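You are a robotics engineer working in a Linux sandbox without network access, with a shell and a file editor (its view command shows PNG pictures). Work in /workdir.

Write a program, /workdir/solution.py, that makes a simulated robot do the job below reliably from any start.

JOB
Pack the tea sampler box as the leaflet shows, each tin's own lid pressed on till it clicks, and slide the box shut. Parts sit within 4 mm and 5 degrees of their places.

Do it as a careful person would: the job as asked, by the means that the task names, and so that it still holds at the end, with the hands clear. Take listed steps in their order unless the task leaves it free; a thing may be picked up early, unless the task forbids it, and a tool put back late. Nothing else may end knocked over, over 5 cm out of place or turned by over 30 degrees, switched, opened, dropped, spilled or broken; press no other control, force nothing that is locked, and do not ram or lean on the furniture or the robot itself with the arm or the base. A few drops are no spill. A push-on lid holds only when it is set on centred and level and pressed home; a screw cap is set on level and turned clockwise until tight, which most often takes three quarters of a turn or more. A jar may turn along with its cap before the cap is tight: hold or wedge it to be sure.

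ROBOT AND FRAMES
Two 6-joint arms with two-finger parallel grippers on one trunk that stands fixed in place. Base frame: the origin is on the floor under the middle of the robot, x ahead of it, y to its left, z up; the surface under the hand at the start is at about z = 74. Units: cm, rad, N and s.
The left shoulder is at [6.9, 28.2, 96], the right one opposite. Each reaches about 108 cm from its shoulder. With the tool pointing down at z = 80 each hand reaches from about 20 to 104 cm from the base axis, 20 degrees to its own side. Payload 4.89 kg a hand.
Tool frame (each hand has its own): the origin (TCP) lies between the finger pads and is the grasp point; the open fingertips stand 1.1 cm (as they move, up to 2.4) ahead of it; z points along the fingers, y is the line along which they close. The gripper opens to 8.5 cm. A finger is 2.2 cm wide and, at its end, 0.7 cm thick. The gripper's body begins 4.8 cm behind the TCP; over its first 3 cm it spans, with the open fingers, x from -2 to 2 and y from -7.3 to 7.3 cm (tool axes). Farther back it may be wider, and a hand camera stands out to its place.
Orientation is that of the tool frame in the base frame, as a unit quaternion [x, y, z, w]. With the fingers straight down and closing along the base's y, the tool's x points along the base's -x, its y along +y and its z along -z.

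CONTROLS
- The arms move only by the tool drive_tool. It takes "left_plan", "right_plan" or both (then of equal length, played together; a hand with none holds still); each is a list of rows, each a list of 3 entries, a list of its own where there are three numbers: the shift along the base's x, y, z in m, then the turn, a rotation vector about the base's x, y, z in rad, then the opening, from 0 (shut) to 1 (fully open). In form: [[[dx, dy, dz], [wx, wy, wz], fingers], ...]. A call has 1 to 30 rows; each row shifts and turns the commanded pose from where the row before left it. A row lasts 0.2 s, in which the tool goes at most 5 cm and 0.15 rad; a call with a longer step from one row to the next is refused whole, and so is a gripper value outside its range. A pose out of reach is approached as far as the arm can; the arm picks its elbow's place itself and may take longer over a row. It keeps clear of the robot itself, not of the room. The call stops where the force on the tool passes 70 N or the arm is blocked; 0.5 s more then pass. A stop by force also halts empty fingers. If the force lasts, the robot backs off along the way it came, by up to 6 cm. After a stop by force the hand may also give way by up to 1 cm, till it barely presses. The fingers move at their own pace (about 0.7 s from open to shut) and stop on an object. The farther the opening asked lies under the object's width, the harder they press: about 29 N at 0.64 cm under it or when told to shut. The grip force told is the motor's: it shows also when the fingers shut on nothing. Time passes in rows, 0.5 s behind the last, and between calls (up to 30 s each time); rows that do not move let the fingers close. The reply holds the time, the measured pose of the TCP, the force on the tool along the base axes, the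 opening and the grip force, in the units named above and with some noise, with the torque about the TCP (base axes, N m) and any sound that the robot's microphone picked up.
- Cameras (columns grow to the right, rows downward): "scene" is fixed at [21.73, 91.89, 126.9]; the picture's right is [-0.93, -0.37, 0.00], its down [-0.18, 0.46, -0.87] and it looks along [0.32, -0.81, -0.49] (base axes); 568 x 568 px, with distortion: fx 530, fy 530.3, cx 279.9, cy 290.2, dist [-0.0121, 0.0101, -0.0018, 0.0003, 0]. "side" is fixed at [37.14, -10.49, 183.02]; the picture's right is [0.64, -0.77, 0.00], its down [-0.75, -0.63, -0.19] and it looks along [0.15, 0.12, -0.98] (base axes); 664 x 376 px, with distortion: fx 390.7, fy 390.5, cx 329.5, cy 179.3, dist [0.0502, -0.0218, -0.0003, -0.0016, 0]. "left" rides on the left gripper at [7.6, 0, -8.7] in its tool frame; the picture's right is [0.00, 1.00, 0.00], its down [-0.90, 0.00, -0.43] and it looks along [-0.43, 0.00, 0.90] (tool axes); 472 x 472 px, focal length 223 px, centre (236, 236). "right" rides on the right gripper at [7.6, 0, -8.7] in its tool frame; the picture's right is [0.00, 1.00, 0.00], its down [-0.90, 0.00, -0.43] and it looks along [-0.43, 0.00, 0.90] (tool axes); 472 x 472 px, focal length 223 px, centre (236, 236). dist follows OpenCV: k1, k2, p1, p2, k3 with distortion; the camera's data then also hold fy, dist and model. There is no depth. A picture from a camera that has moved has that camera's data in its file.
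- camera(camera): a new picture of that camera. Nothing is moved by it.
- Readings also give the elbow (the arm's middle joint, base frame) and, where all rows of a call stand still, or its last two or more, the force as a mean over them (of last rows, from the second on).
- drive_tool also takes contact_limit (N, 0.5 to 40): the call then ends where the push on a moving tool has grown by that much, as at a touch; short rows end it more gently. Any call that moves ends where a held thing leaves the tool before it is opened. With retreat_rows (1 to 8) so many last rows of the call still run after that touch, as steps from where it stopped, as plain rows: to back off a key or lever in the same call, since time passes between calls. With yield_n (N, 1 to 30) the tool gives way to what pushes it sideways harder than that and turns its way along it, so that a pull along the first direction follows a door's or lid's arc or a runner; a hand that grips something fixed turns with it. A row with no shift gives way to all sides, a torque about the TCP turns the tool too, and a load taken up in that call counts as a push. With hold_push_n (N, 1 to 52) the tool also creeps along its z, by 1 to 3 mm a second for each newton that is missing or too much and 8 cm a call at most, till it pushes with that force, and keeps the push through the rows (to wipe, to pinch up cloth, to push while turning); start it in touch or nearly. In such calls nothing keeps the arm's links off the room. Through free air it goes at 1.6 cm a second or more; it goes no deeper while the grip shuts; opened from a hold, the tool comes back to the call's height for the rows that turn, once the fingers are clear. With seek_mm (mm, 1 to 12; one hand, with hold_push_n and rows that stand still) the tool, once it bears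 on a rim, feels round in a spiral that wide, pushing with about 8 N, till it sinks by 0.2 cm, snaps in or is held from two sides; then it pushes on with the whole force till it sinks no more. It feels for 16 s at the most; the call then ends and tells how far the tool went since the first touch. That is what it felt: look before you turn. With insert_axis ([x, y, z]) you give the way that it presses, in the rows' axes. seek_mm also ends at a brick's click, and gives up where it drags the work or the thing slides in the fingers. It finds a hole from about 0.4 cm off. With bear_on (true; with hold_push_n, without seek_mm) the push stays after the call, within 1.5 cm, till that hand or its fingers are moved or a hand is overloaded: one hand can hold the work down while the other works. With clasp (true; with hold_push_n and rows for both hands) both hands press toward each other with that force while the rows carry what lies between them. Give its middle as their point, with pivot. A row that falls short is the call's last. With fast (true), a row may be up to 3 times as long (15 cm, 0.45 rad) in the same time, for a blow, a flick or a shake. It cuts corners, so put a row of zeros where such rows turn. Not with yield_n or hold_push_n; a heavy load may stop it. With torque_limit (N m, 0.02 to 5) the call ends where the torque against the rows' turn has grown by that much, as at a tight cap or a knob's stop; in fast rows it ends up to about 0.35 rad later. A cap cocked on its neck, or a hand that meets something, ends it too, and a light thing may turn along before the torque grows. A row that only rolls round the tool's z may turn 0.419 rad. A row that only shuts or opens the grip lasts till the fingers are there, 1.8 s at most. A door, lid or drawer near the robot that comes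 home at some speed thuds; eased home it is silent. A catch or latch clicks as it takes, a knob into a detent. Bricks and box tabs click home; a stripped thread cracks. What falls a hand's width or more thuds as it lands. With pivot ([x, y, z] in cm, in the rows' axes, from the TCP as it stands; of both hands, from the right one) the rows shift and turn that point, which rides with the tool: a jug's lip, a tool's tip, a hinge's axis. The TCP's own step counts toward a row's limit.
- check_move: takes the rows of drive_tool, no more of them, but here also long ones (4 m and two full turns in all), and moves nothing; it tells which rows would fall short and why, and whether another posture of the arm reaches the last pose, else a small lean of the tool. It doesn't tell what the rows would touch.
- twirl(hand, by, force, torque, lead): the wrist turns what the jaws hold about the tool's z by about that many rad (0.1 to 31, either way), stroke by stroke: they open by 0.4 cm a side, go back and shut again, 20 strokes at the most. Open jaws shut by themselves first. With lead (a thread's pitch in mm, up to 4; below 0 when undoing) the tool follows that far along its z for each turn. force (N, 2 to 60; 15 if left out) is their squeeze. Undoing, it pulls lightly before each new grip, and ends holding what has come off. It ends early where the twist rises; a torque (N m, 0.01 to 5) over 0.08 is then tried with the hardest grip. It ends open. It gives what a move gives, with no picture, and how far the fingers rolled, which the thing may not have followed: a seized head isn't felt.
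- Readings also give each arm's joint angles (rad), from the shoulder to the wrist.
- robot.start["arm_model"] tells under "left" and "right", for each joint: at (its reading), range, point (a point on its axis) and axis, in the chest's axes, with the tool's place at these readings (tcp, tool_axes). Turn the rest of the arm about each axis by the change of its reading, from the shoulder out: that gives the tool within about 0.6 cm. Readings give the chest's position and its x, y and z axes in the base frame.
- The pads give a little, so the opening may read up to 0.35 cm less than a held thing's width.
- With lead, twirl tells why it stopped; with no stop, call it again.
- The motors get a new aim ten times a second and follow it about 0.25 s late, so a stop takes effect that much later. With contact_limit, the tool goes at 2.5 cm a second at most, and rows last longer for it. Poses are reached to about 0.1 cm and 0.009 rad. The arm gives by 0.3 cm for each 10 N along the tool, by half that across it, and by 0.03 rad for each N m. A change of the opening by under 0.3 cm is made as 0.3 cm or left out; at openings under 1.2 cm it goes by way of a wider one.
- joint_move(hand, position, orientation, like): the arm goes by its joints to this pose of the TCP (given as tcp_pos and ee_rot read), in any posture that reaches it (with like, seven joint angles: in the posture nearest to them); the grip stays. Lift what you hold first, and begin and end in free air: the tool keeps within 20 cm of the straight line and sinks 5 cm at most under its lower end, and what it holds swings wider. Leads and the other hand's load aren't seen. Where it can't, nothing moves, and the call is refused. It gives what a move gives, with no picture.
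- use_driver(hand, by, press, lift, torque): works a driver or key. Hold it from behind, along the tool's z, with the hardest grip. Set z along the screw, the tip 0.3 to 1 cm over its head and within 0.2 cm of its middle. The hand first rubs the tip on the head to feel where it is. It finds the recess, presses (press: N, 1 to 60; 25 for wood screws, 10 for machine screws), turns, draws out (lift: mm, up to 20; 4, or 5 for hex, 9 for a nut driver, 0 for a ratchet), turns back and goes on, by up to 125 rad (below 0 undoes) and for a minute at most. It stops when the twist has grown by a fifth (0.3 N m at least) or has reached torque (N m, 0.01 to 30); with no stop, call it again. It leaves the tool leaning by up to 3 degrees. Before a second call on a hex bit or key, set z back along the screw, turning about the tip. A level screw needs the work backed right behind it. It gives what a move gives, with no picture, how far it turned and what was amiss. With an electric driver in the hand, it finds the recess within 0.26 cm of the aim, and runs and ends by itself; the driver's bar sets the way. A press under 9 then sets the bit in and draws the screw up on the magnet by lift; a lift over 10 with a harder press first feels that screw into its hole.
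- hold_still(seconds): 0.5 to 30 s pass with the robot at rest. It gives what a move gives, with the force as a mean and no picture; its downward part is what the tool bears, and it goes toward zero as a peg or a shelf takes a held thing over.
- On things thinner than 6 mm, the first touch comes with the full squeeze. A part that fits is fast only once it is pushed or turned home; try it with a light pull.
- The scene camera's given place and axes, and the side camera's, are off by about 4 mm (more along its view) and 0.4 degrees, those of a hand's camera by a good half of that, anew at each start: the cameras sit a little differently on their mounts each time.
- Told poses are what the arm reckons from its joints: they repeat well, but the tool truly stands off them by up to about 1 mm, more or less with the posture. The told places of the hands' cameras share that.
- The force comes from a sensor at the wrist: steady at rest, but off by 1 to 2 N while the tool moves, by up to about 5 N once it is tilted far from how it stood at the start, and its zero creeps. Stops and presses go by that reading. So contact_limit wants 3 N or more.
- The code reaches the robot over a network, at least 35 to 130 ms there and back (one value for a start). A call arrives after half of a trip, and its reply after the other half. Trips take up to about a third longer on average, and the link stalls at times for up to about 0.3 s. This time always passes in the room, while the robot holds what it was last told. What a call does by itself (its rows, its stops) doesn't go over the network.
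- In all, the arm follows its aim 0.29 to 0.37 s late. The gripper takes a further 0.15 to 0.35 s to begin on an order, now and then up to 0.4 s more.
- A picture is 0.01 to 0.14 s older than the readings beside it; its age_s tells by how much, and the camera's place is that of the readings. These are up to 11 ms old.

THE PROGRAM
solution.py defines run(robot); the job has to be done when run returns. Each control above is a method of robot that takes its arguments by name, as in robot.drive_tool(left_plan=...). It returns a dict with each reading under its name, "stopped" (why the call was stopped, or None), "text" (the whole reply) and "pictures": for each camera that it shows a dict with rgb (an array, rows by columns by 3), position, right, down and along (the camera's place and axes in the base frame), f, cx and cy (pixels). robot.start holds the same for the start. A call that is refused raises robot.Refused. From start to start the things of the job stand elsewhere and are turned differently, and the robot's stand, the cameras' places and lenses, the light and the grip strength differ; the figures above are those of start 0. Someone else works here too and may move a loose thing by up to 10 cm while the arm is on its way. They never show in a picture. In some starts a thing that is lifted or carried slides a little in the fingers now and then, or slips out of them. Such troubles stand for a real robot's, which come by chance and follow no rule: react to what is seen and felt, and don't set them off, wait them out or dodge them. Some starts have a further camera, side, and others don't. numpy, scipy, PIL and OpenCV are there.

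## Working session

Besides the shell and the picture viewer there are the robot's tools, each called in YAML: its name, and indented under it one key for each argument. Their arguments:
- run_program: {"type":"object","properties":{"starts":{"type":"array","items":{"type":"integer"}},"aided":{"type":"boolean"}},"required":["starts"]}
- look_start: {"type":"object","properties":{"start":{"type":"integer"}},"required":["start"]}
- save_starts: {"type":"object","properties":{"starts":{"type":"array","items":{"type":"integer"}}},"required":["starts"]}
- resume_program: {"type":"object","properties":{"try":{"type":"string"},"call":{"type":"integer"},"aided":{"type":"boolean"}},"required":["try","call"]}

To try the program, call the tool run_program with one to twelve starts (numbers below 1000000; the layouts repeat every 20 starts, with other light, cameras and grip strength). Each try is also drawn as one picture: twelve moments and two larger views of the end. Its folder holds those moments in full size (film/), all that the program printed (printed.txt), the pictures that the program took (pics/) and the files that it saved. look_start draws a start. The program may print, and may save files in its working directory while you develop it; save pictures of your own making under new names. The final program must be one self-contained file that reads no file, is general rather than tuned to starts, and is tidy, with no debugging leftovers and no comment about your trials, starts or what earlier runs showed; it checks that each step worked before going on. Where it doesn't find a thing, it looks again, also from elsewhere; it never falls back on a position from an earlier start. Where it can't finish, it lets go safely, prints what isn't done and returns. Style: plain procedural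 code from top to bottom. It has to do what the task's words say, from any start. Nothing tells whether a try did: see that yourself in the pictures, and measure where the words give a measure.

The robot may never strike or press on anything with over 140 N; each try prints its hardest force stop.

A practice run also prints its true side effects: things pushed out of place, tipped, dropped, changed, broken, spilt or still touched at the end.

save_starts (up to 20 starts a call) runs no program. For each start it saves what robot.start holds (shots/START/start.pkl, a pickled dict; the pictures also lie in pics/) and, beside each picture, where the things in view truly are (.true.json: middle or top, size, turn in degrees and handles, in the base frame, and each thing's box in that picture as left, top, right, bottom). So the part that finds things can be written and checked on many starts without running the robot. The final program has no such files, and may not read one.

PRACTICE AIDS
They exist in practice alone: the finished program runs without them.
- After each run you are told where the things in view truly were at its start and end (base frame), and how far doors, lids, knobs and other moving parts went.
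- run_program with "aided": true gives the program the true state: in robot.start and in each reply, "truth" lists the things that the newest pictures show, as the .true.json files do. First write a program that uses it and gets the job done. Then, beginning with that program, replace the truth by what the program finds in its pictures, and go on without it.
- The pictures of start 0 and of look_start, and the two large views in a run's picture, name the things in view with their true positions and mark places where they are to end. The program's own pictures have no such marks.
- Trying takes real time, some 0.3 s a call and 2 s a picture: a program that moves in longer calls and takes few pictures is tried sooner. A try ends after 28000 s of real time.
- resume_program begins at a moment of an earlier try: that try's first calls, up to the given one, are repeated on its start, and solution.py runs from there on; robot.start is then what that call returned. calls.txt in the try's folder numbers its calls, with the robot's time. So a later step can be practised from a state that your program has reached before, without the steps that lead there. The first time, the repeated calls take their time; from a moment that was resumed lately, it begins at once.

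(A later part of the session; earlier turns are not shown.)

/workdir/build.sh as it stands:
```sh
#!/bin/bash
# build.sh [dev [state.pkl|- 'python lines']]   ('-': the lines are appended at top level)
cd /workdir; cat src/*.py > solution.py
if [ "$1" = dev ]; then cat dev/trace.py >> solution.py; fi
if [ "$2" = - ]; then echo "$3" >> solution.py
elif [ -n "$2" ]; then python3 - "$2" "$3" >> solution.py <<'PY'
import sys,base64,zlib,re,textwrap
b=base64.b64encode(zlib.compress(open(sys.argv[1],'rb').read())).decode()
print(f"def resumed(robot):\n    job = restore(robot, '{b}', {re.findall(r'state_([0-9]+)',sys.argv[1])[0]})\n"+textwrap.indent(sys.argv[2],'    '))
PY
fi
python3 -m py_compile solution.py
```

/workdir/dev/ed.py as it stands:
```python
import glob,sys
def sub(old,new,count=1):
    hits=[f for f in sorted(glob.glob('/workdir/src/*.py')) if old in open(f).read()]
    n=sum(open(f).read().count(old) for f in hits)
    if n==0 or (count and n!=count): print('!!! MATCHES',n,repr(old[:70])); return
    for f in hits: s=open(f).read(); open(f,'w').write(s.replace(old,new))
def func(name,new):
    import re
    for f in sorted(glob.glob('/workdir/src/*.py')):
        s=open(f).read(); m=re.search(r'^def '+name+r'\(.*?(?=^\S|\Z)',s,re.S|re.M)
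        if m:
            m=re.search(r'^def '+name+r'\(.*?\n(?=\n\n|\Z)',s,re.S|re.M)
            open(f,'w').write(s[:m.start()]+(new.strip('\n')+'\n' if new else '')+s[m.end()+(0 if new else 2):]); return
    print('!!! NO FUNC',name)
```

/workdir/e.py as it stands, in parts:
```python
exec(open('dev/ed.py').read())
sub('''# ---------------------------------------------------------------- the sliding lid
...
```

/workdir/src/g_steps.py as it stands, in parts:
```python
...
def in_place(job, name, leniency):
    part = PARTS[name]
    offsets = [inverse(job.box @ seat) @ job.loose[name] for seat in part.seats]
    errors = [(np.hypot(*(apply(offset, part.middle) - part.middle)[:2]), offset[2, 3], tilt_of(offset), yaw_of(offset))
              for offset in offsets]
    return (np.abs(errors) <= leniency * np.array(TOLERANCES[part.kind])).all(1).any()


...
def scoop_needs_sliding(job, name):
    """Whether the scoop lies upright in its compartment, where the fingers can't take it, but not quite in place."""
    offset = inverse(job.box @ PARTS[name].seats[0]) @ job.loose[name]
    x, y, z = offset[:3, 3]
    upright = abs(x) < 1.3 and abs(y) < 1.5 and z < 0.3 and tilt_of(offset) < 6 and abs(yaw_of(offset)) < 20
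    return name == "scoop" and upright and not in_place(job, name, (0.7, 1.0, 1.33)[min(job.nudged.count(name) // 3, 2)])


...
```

```bash
cd /workdir; python3 - <<'E'
exec(open('dev/ed.py').read())
sub('''    return name == "scoop" and upright and not in_place(job, name, (0.7, 1.0, 1.33)[min(job.nudged.count(name) // 3, 2)])
''','''    return name == "scoop" and upright and not in_place(job, name, min(0.7 + 0.1 * job.nudged.count(name), 1.33))
''')
E
awk 'length>120' src/*.py; cat src/e_search.py
```

```text
# ---------------------------------------------------------------- finding things

def clear_at(job, view, at):
    """1 for the pixels (a 2-d array of them) that lie in the picture and clear of the fingers."""
    coarse = np.stack(np.meshgrid(*[np.arange(0, len(view.rgb), 4.0)] * 2), -1)
    rays = np.dstack([(coarse - view.centre) / view.f, np.ones(coarse.shape[:2])])
    clear = in_sight(job, view, apply(eye(job, view), 30 * rays.reshape(-1, 3))).reshape(coarse.shape[:2])
    return cv2.remap(np.uint8(clear), at[..., 0] / 4, at[..., 1] / 4, cv2.INTER_NEAREST)


def from_above(job, view, xs, ys, z):
    """The picture laid onto a level grid at height z, and where on it the view is clear."""
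    camera = eye(job, view)
    points = apply(inverse(camera), np.stack(np.broadcast_arrays(xs[:, None], ys[None, :], z), -1))
    at = pixels(view, points).astype(np.float32)
    blur = 0.4 * view.f * (xs[1] - xs[0]) / (camera[2, 3] - z)
    return sample(cv2.GaussianBlur(view.rgb, (0, 0), blur), at), clear_at(job, view, at)


def edge_map(job, views, xs, ys, z):
    """The edges at height z on which the views agree, as complex numbers with twice the edge's direction."""
    total, count = 0, 0
    for view in views:
        image, clear = from_above(job, view, xs, ys, z)
        along_x, along_y = np.gradient(image, axis=(0, 1))
        field = -((along_x + 1j * along_y) ** 2).sum(2)
        total, count = total + clear * field / (np.abs(field) + 60), count + clear
    return gaussian_filter(total / (count + 0.2), 1.0).astype(np.complex64)


def search(job, views, thing, area, count, turn=360.0):
    """The likeliest poses of a thing that stands on the table within an area (x0, x1, y0, y1), with their scores."""
    table = job.table[views[0].hand]
    edges = thing.edges
    edges = edges[(np.abs(edges[:, 5]) < 0.5) & (edges[:, 2] > 0.2) & (edges[:, 6] != THIN_LINE)]
    edges = edges[::1 + len(edges) // 120]
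    places, ways, levels = edges[:, 0] + 1j * edges[:, 1], edges[:, 3] + 1j * edges[:, 4], np.round(2 * edges[:, 2]) / 2
    pad = int(4 * np.abs(places).max()) + 2
    xs, ys = (np.arange(low - pad / 4, high + pad / 4, 0.25) for low, high in (area[:2], area[2:]))
    maps = {level: edge_map(job, views, xs, ys, table + edges[levels == level, 2].mean()) for level in set(levels)}
    yaws = np.linspace(0, turn, max(1, int(np.radians(turn) * pad / 3)), endpoint=False)
    scores = []
    for spin in np.exp(1j * np.radians(yaws)):
        cells = np.round(4 * np.c_[(spin * places).real, (spin * places).imag]).astype(int)
        expected = np.complex64(np.conj(spin * ways) ** 2)
        scores.append(sum((maps[level][pad + i:i - pad:2, pad + j:j - pad:2] * factor).real
                          for (i, j), factor, level in zip(cells, expected, levels)) / len(edges))
    scores = np.array(scores)
    highest = maximum_filter(scores, (7, 9, 9), mode=("wrap", "nearest", "nearest"))
    peaks = sorted(np.argwhere((scores == highest) & (scores > 0.05)), key=lambda peak: -scores[tuple(peak)])[:count]
    return [(frame(xs[pad + 2 * i], ys[pad + 2 * j], table, yaws[k]), scores[k, i, j]) for k, i, j in peaks]


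def best_fit(job, views, thing, area, turn=360.0):
    """The pose of a thing within an area, and how sure it is (0 to 1)."""
    best = None, 0.0
    for pose, score in search(job, views, thing, area, 3, turn):
        pose, support = fit(job, views, thing, pose, [0.5, 0.5, 0, 0, 0, 0.05 * (turn > 0)])
        best = max(best, (pose, (score + support) / 2), key=itemgetter(1))
    return best


def around(pose, reach):
    x, y = pose[:2, 3]
    return x - reach, x + reach, y - reach, y + reach


def colours_at(job, view, points):
    points = points[in_sight(job, view, points)]
    return sample(view.rgb, pixels(view, apply(inverse(eye(job, view)), points))[None])[0] if len(points) else points


def tint(job, views, pose, z):
    """The colour on top of a round thing in the view with the least glare, and the share of it that glare leaves."""
    points = apply(pose, np.vstack([circle(radius, z, 12)[:, :3] for radius in (0.6, 1.0, 1.4)]))
    seen = [colours_at(job, view, points) / job.grey[view.hand] for view in views]
    colours = [np.median(colours, 0) for colours in seen if len(colours) > 0.6 * len(points)] or [np.ones(3)]
    colour = min(colours, key=min) + 0.03
    return np.log(colour[[0, 2]] / colour[1]), min(1.0, (0.62 / colour.min()) ** 2)


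def mismatch(name, colour, strength):
    """How far a colour is from that of the named tin or cap; another one's is about 1 away."""
    return np.linalg.norm(colour - strength * np.array(COLOURS[name])) / (0.25 if name.endswith("tin") else 0.9)


def over_box(job, pose, point=(0, 0, 0)):
    x, y, _ = np.abs(apply(inverse(job.box) @ pose, point))
    return x < 12.5 and y < 7.2


def find_round_things(job, views, names):
    """Shares out the round things in the views among the named tins and caps."""
    spots = []
    for kind, thing, z in (("tin", TIN, TIN_HEIGHT - 0.5), ("cap", CAP, CAP_HEIGHT)):
        for pose, score in search(job, views, thing, WORK_AREA, 40, 0.0):
            if score > 0.33 and not over_box(job, pose):
                spot = next((spot for spot in spots if any(apart(pose, seen[0]) < 3.5 for seen in spot.values())), None)
                if spot is None:
                    spots.append(spot := {})
                spot.setdefault(kind, (pose, score, *tint(job, views, pose, z)))
    costs = np.zeros((len(names), len(spots) + len(names)))
    for row, name in enumerate(names):
        for column, spot in enumerate(spots):
            if name[-3:] in spot:
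                _, score, colour, strength = spot[name[-3:]]
                least = 0.25 if name.endswith("tin") else 0.42
                costs[row, column] = min(0.0, least - score + 0.4 * mismatch(name, colour, strength) ** 2)
    return {names[row]: spots[column][names[row][-3:]][0]
            for row, column in zip(*linear_sum_assignment(costs)) if costs[row, column] < 0}


def find_loose_things(job, views):
    """Updates the places of the loose parts that stand upright on the table or in the rack. Returns their names."""
    found = find_round_things(job, views, [name for name in job.loose if name in COLOURS])
    racked = [name for name in DIVIDERS if name in job.loose and (job.rack is None or name not in job.lost)]
    if racked:
        rack, sure = best_fit(job, views, rack_shape(racked), WORK_AREA if job.rack is None else around(job.rack, 12))
        if sure > 0.5:
            job.rack = rack
            found.update({name: rack @ rack_place(name) for name in racked})
    for name in {"scoop", "sliding lid"} & set(job.loose):
        pose, sure = best_fit(job, views, PARTS[name].seen, WORK_AREA)
        if sure > 0.5 and not over_box(job, pose):
            found[name] = pose
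    job.loose.update(found)
    return set(found)


def find_box(job, views, area):
    """Once parts hide the marks on its floor, the box's ends are told apart by how it stood before."""
    pose, sure = best_fit(job, views, EMPTY_BOX if job.box is None else FILLED_BOX, area)
    if sure > 0.5:
        turned = job.box is not None and abs(wrap(yaw_of(pose) - yaw_of(job.box))) > 90
        job.box = pose @ frame(yaw=180.0 * turned)
    return sure > 0.5


def find_leaflet(job, views):
    """It leans back behind the box. Its foot is found first, then its sides."""
    foot, sure = best_fit(job, views, LEAFLET, (job.box[0, 3], WORK_AREA[1], -45, 45))
    if sure > 0.5:
        foot, offsets = foot @ frame(yaw=180.0 * (foot[0, 0] < 0)), [frame(y=y) for y in range(-7, 8)]
        job.leaflet = fit_widely(job, views, LEAFLET, foot, [0.5, 0.5, 0, 0, 0, 0.02], offsets)[0]


def overview(job, hand, shift):
    """Pictures of this hand's half of the table."""
    park(job, OTHER[hand])
    job.fingers[hand] = FULL_OPENING
    return [look(job, hand, tool_at(x + shift, SIDE[hand] * (y - shift), job.table[hand] + 35.0))
            for x, y in ((78, 24), (64, 33), (50, 20), (37, 32))]


def table_colour(job, views):
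    points = np.array([(x, y, job.table[views[0].hand]) for x in range(45, 75, 2) for y in range(-35, 36, 2)])
    return np.median(np.vstack([colours_at(job, view, points) for view in views]), 0)


def survey(job, shifts):
    """Finds the box, the leaflet and the loose parts, looking again from elsewhere while one is missing."""
    views = []
    for shift in shifts:
        for hand in HANDS:
            own = overview(job, hand, shift)
            if hand not in job.grey:
                calibrate_on_fingers(job, hand, own)
                job.grey[hand] = table_colour(job, own)
            views += own
        if not find_box(job, views, WORK_AREA):
            continue
        if job.leaflet is None:
            find_leaflet(job, views)
        job.lost = set(job.loose) - find_loose_things(job, views)
        if not job.lost:
            break
    if job.box is None:
        raise Trouble("cannot find the box")


def mark_out_table(job):
    points = [apply(pose, corners_of(thing)) for pose, thing in things(job) if pose is not job.leaflet]
    points += [] if job.leaflet is None else [apply(job.leaflet, LEAFLET.edges[:, :3])]
    job.ground = ConvexHull(np.vstack(points)[:, :2]).equations


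def calibrate(job, hand):
    park(job, OTHER[hand])
    centre = apply(job.box, (0, 0, 3.0))
    for turn in (0, 30):
        views = [look(job, hand, viewpoint(centre, height, yaw + turn))
                 for height, yaw in ((36, 0), (24, 80), (24, -80), (22, 0))]
        if find_box(job, views[:1], around(job.box, 12)) and calibrate_on_box(job, hand, views) > 0.7:
            return
        centre = apply(job.box, (0, 0, 3.0))
    raise Trouble("cannot measure the box")


def refind_box(job, views, covers=(), head_start=0.04):
    """Follows the small shifts of the box and the open tins in it, as this hand reckons their places. Returns whether
    the box is still there."""
    box, spread = raised(job.box, job.table[views[0].hand] - job.box[2, 3]), [0.5, 0.5, 0, 0, 0, 0.03]
    box, support = fit_widely(job, views, FILLED_BOX, box, spread, sidesteps(0.6), covers, head_start)
    if support < 0.55:
        return False
    job.box, covers = box, [(box, FILLED_BOX), *covers]
    for tin in job.packed:
        if tin.endswith("tin") and tin[:-3] + "cap" not in job.packed:
            pose, support = fit(job, views, TIN, box @ job.packed[tin], [0.3, 0.3, 0, 0, 0, 0], covers=covers)
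            if support > 0.85 and sum(len(edges_in_sight(job, view, TIN, pose, covers)) for view in views) > 50:
                job.packed[tin] = inverse(box) @ pose
    return True


def follow_box(job, hand):
    """Looks from higher up for the box when it has been moved."""
    top = apply(job.box, (0, 0, RIM))
    views = [look(job, hand, viewpoint(top, height, heading(job.aim[hand]))) for height in (24, 32)]
    if not (find_box(job, views, around(job.box, 12)) and refind_box(job, views)):
        raise Trouble("the box is not where it was")


# ---------------------------------------------------------------- finding a part that lies askew

VOXEL = 0.25


def paint_in(job, view, name):
    """How much each pixel has a colour of this part: a tin's or cap's paint or tea, or else light wood."""
    colours = view.rgb / job.grey[view.hand] + 0.03
    hues = np.log(colours[..., ::2] / colours[..., 1:2]) @ (1, 1j)

    def likeness(colour, spread):
        ratios = hues / complex(*colour)
        return np.float32(np.clip(1.3 * ratios.real, 0, 1) * np.exp(-(np.angle(ratios) / spread) ** 2))

    if name in COLOURS:
        return np.maximum(likeness(COLOURS[name], 0.5), likeness(COLOURS[name[:-3] + "cap"], 0.5))
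    if name == "sliding lid":
        return likeness(DARK_WOOD, 0.6)
    return likeness(LIGHT_WOOD, 0.25) * np.float32(np.clip(5 * colours[..., 1] - 1, 0, 1))


def edge_field(job, views, corner, size, known):
    """For each cell of a block of space, a matrix M such that d M d tells how well the views agree on an edge along d,
    and how well they agree on the part's paint. Cells on known things are left empty; those inside count against."""
    points = corner + VOXEL * np.indices(size, np.float32).reshape(3, -1).T
    field, paint, count = np.zeros((len(points), 3, 3), np.float32), 0.0, 0.5
    for view in views:
        camera = eye(job, view)
        local = apply(inverse(camera), points).astype(np.float32)
        at = pixels(view, local).astype(np.float32).reshape(size[0], -1, 2)
        along_y, along_x = np.gradient(cv2.GaussianBlur(view.rgb, (0, 0), 0.6), axis=(0, 1))
        doubled = ((along_x + 1j * along_y) ** 2).sum(2)
        doubled /= np.abs(doubled) + 30
        doubled = (sample(np.float32(doubled.real), at) + 1j * sample(np.float32(doubled.imag), at)).ravel()
        cos, sin, clear = np.cos(np.angle(doubled) / 2), np.sin(np.angle(doubled) / 2), clear_at(job, view, at).ravel()
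        normal = unit(np.c_[cos, sin, -(cos * local[:, 0] + sin * local[:, 1]) / local[:, 2]])
        for sign, vectors in ((1, np.cross(normal, unit(local))), (-1, normal)):
            vectors = np.float32(vectors @ camera[:3, :3].T * np.sqrt(np.abs(doubled) * clear)[:, None])
            field += sign * vectors[:, :, None] * vectors[:, None, :]
        paint = paint + clear * sample(view.paint, at).ravel()
        count = count + clear
    field, paint = field / np.float32(np.maximum(count, 3))[:, None, None], paint / np.maximum(count, 3)
    for (margin, value), (pose, thing) in product(((0.25, 0.0), (-0.15, -0.5)), known):
        local, corners = apply(inverse(pose), points), corners_of(thing)
        near = np.flatnonzero(((local > corners.min(0) - 0.3) & (local < corners.max(0) + 0.3)).all(1))
        for block in thing.blocks:
            inside = near[((local[near] > block[0::2] - margin) & (local[near] < block[1::2] + margin)).all(1)]
            field[inside], paint[inside] = value * np.eye(3), 0.0
    return SimpleNamespace(corner=corner, edges=field.reshape(*size, 3, 3), paint=paint.reshape(size))


def pose_scores(field, edges, marks, turns, places):
    """How well the field bears out edges and marks of paint, for many poses at once. The upper ones count most."""
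    scores = []
    for first in range(0, len(turns), 5000):
        turned = np.float32(turns[first:first + 5000].as_matrix()).transpose(0, 2, 1)
        points, ways = np.float32(np.vstack([edges[:, :3], marks[:, :3]])) @ turned, np.float32(edges[:, 3:6]) @ turned
        cells = np.round((points + places[first:first + 5000, None] - field.corner) / VOXEL).astype(int)
        inside = ((cells >= 0) & (cells < field.paint.shape)).all(2)
        on_edges, on_marks = np.split((cells * inside[..., None]).transpose(2, 0, 1), [len(edges)], axis=2)
        values = np.hstack([np.einsum("pei,peij,pej->pe", ways, field.edges[tuple(on_edges)], ways),
                            (field.paint[tuple(on_marks)] - 0.3) * marks[:, 3]])
        scores.append((values * inside * np.clip(1 + points[..., 2] / 2, 0.2, 1.5) - (cells[..., 2] < -2)).mean(1))
    return np.concatenate(scores)


def spread_out(places, scores, size, each):
    """The indices of the best few in each cube of this size, the best first."""
    order = np.argsort(-scores)
    _, cubes = np.unique(np.floor(places[order] / size) @ (1e6, 1e3, 1), return_inverse=True)
    by_cube = np.argsort(cubes, kind="stable")
    ranks = np.arange(len(order)) - np.searchsorted(cubes[by_cube], cubes[by_cube])
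    return order[np.sort(by_cube[ranks < each])]


def likely_poses(field, part, count):
    """Lays the part's edges at random onto the strongest edges in the field, then improves the best of those poses."""
    chance = np.random.default_rng(0)
    edges = part.whole.edges[chance.permutation(len(part.whole.edges))[:70]] - [*part.middle, 0, 0, 0, 0]
    marks = PAINT[part.kind] - [*part.middle, 0]
    cells = np.argwhere(((field.edges ** 2).sum((3, 4)) > 0.05) & (field.paint > 0))
    if len(cells) < 30:
        return []
    strengths, ways = np.linalg.eigh(field.edges[tuple(cells.T)])
    promise = strengths[:, 2] * np.minimum(gaussian_filter(field.paint, 4)[tuple(cells.T)], 0.25)
    seeds = chance.choice(spread_out(cells, promise, 8, 40)[:2500], 200000)
    own, seen = edges[chance.integers(len(edges), size=len(seeds))], ways[seeds, :, 2]
    turns = (Rotation.from_rotvec(seen * chance.uniform(-np.pi, np.pi, (len(seeds), 1)))
             * Rotation.from_rotvec(np.pi * unit(own[:, 3:6] + seen * chance.choice((-1, 1), (len(seeds), 1)))))
    places = field.corner + VOXEL * cells[seeds] - turns.apply(own[:, :3])
    best = spread_out(places, pose_scores(field, edges, marks, turns, places), 1.0, 8)[:600]
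    turns, places, size = turns[best], places[best], np.abs(edges[:, :3]).max()
    scores = pose_scores(field, edges, marks, turns, places)
    for scatter in np.linspace(0.3, 0.04, 150):
        tried_turns = Rotation.from_rotvec(chance.normal(0, scatter / size, places.shape)) * turns
        tried_places = places + chance.normal(0, 0.7 * scatter, places.shape)
        tried = pose_scores(field, edges, marks, tried_turns, tried_places)
        better = tried > scores
        turns = Rotation.from_quat(np.where(better[:, None], tried_turns.as_quat(), turns.as_quat()))
        places[better], scores[better] = tried_places[better], tried[better]
    best = spread_out(places, scores, 1.0, 1)[:count]
    return [nudge(np.r_[places[index], turns[index].as_rotvec()]) for index in best]


def paint_share(job, views, name, pose, covers):
    """How much of a part at this pose shows its colour where it should."""
    marks = PAINT[PARTS[name].kind]
    points, found = apply(pose, marks[marks[:, 3] > 0, :3]), [np.zeros(5)]
    for view in views:
        seen = in_sight(job, view, points, [(pose, PARTS[name].whole), *covers])
        found.append(sample(view.paint, pixels(view, apply(inverse(eye(job, view)), points))[None])[0][seen])
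    return np.concatenate(found).mean()


def lacks_lettering(job, views, pose, covers):
    """Whether a cap at this pose would show its top, while the pictures show something plain there, like its inside."""
    grid = apply(pose, patch(*[np.linspace(-0.9, 0.9, 13)] * 2, [CAP_HEIGHT])[:, :3])
    tops = [np.log(colours_at(job, view, grid) + 10).reshape(13, 13, 3)
            for view in views if in_sight(job, view, grid, [(pose, CAP), *covers]).all()]
    if not tops:
        return False
    top = np.mean(tops, 0)
    return (top - cv2.GaussianBlur(top, (0, 0), 2.0)).std((0, 1)).max() < 0.042


def laid_flat(name, pose, level):
    """The nearest pose in which the part rests on a level surface, and which of its axes then points up."""
    part, up = PARTS[name], pose[2, :3]
    pose = pose @ frame(yaw=np.degrees(np.arctan2(up[1], up[0])) * (name in COLOURS))
    axis = np.abs(pose[2, :3]).argmax()
    faces = ConvexHull(part.whole.edges[:, :3] - part.middle).equations
    underside = faces[np.argmax(faces[:, axis] * np.sign(pose[2, axis]) / faces[:, 3]), :3]
    upright, middle = -pose[:3, :3] @ underside, apply(pose, part.middle)
    pose = nudge([0, 0, 0, *np.pi * unit(upright + (0, 0, 1))]) @ nudge([0, 0, 0, *np.pi * upright]) @ pose
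    shift = middle - apply(pose, part.middle)
    return frame(*shift[:2], level - apply(pose, corners_of(part.seen))[:, 2].min()) @ pose, np.eye(3)[axis]


def weigh(job, views, name, pose, known, up=None):
    """Fits a part near a pose, freely or as resting with its axis up. Returns how believable the result is, and its
    pose. It should show its edges and its paint, and neither hover nor reach into other things."""
    part, table = PARTS[name], job.table[views[0].hand]
    spread = [0.3, 0.3, 0.3, 0.1, 0.1, 0.1] if up is None else np.r_[0.3 - 0.27 * up, 0.003 + 0.1 * up]
    pose, support = fit(job, views, part.whole, pose, spread, (3, 2, 1.5), known)
    seen = np.mean([len(edges_in_sight(job, view, part.whole, pose, known)) for view in views]) / len(part.whole.edges)
    paint = paint_share(job, views, name, pose, known)
    points = apply(pose, np.vstack([part.whole.edges[:, :3], part.middle]))
    neighbour = gap(points, known)
    room = min(neighbour, points[:, 2].min() - table)
    sunk = np.mean(gaps(0.7 * points + 0.3 * points[-1], known) < 0.05)
    doubt = max(0.0, abs(room) - 0.3) / 2 + (up is None) * (0.02 + 0.06 * (neighbour > 0.4))
    doubt += 3 * max(0.0, 0.12 - paint) + max(0.0, sunk - 0.3)
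    doubt += 0.3 * (part.kind == "cap" and lacks_lettering(job, views, pose, known))
    return 2 * (support - 0.5) * seen + min(paint, 0.5) / 2 - doubt, pose


def find_askew(job, views, name, place):
    """How believable the best pose is for a part that lies anyhow near a place, and that pose."""
    part, table = PARTS[name], job.table[views[0].hand]
    known = [(pose, thing) for pose, thing in things(job, name) if apart(pose, place) < 36]
    for view in views:
        view.paint = paint_in(job, view, name)
    field = edge_field(job, views, np.array([place[0, 3] - 14, place[1, 3] - 14, table + 0.3]), (112, 112, 44), known)
    poses = [middle @ frame(*-part.middle) for middle in likely_poses(field, part, 20)]
    poses += [pose for pose, _ in search(job, views, part.seen, around(place, 12), 4, 360.0 * (name not in COLOURS))]
    poses += [job.box @ seat for seat in part.seats[:1] if over_box(job, place)]
    if part.kind == "lid" and apart(place, job.box) < 25:
        poses += [job.box @ frame(x, 0, LEDGE) for x in np.arange(0.7, 22, 0.5)]
    trials = [weigh(job, views, name, pose, known) for pose in poses]
    flips = [frame(*part.middle, pitch=pitch, roll=roll) @ frame(*-part.middle)
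             for pitch in (0, 180) for roll in (0, 180)[:1 if name in COLOURS else 2]]
    for changes, count in ((flips, 4), ([frame(x) for x in (-1.0, -0.5, 0.5, 1.0)], 2)):
        for (_, pose), change in product(sorted(trials, key=itemgetter(0))[-count:], changes):
            trials.append(weigh(job, views, name, pose @ change, known))
            pose, up = laid_flat(name, trials[-1][1], table + FLOOR * over_box(job, pose, part.middle))
            trials.append(weigh(job, views, name, pose, known, up))
    return max(trials, key=itemgetter(0), default=(0.0, None))


def look_around(job, place):
    """Close views of a place from all sides, steep and slanting by turns."""
    hand = hand_for(job, place)
    point, job.fingers[hand] = (*place[:2, 3], job.table[hand] + 2), FULL_OPENING
    ahead = -wrist_angle(hand, tool_at(*point))
    tools = [viewpoint(point, height, ahead + turn, slant)
             for turn, (height, slant) in zip(np.linspace(-150, 150, 8), cycle([(23, 14), (19, 32)]))]
    return [look(job, hand, tool) for tool in tools if leaflet_gap(job, apply(tool, bulk(job, hand))) > 2]


def relocate(job, name):
    """Looks over the whole table, then closely wherever the part may be."""
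    last = job.loose[name]
    survey(job, [0.0])
    x0, x1, y0, y1 = WORK_AREA
    grid = np.array(list(product(range(x0 + 14, x1, 18), range(y0 + 12, y1, 18))))
    places = [frame(x, y) for x, y in grid[inland(job, grid) > -12]]
    places.sort(key=lambda place: apart(place, job.box if last is None else last))
    best = 0.0, None
    for count, place in enumerate([job.loose[name]] * (name not in job.lost) + [last] * (last is not None) + places):
        views = look_around(job, place)
        if len(views) >= 3:
            refind_box(job, views)
            best = max(best, find_askew(job, views, name, place), key=itemgetter(0))
        if best[0] > max(0.25, 0.36 - 0.04 * count):
            break
    if best[0] < 0.25:
        raise Trouble(f"cannot find the {name}")
    job.loose[name] = best[1]
    job.lost.discard(name)
```

```bash
cd /workdir; ./build.sh; cp solution.py solution_clean_v3.py; grep -c DEV solution.py; md5sum solution.py
```

```text
0
eceb40befd5b9a65f2c0cf681d9179e8  solution.py
```

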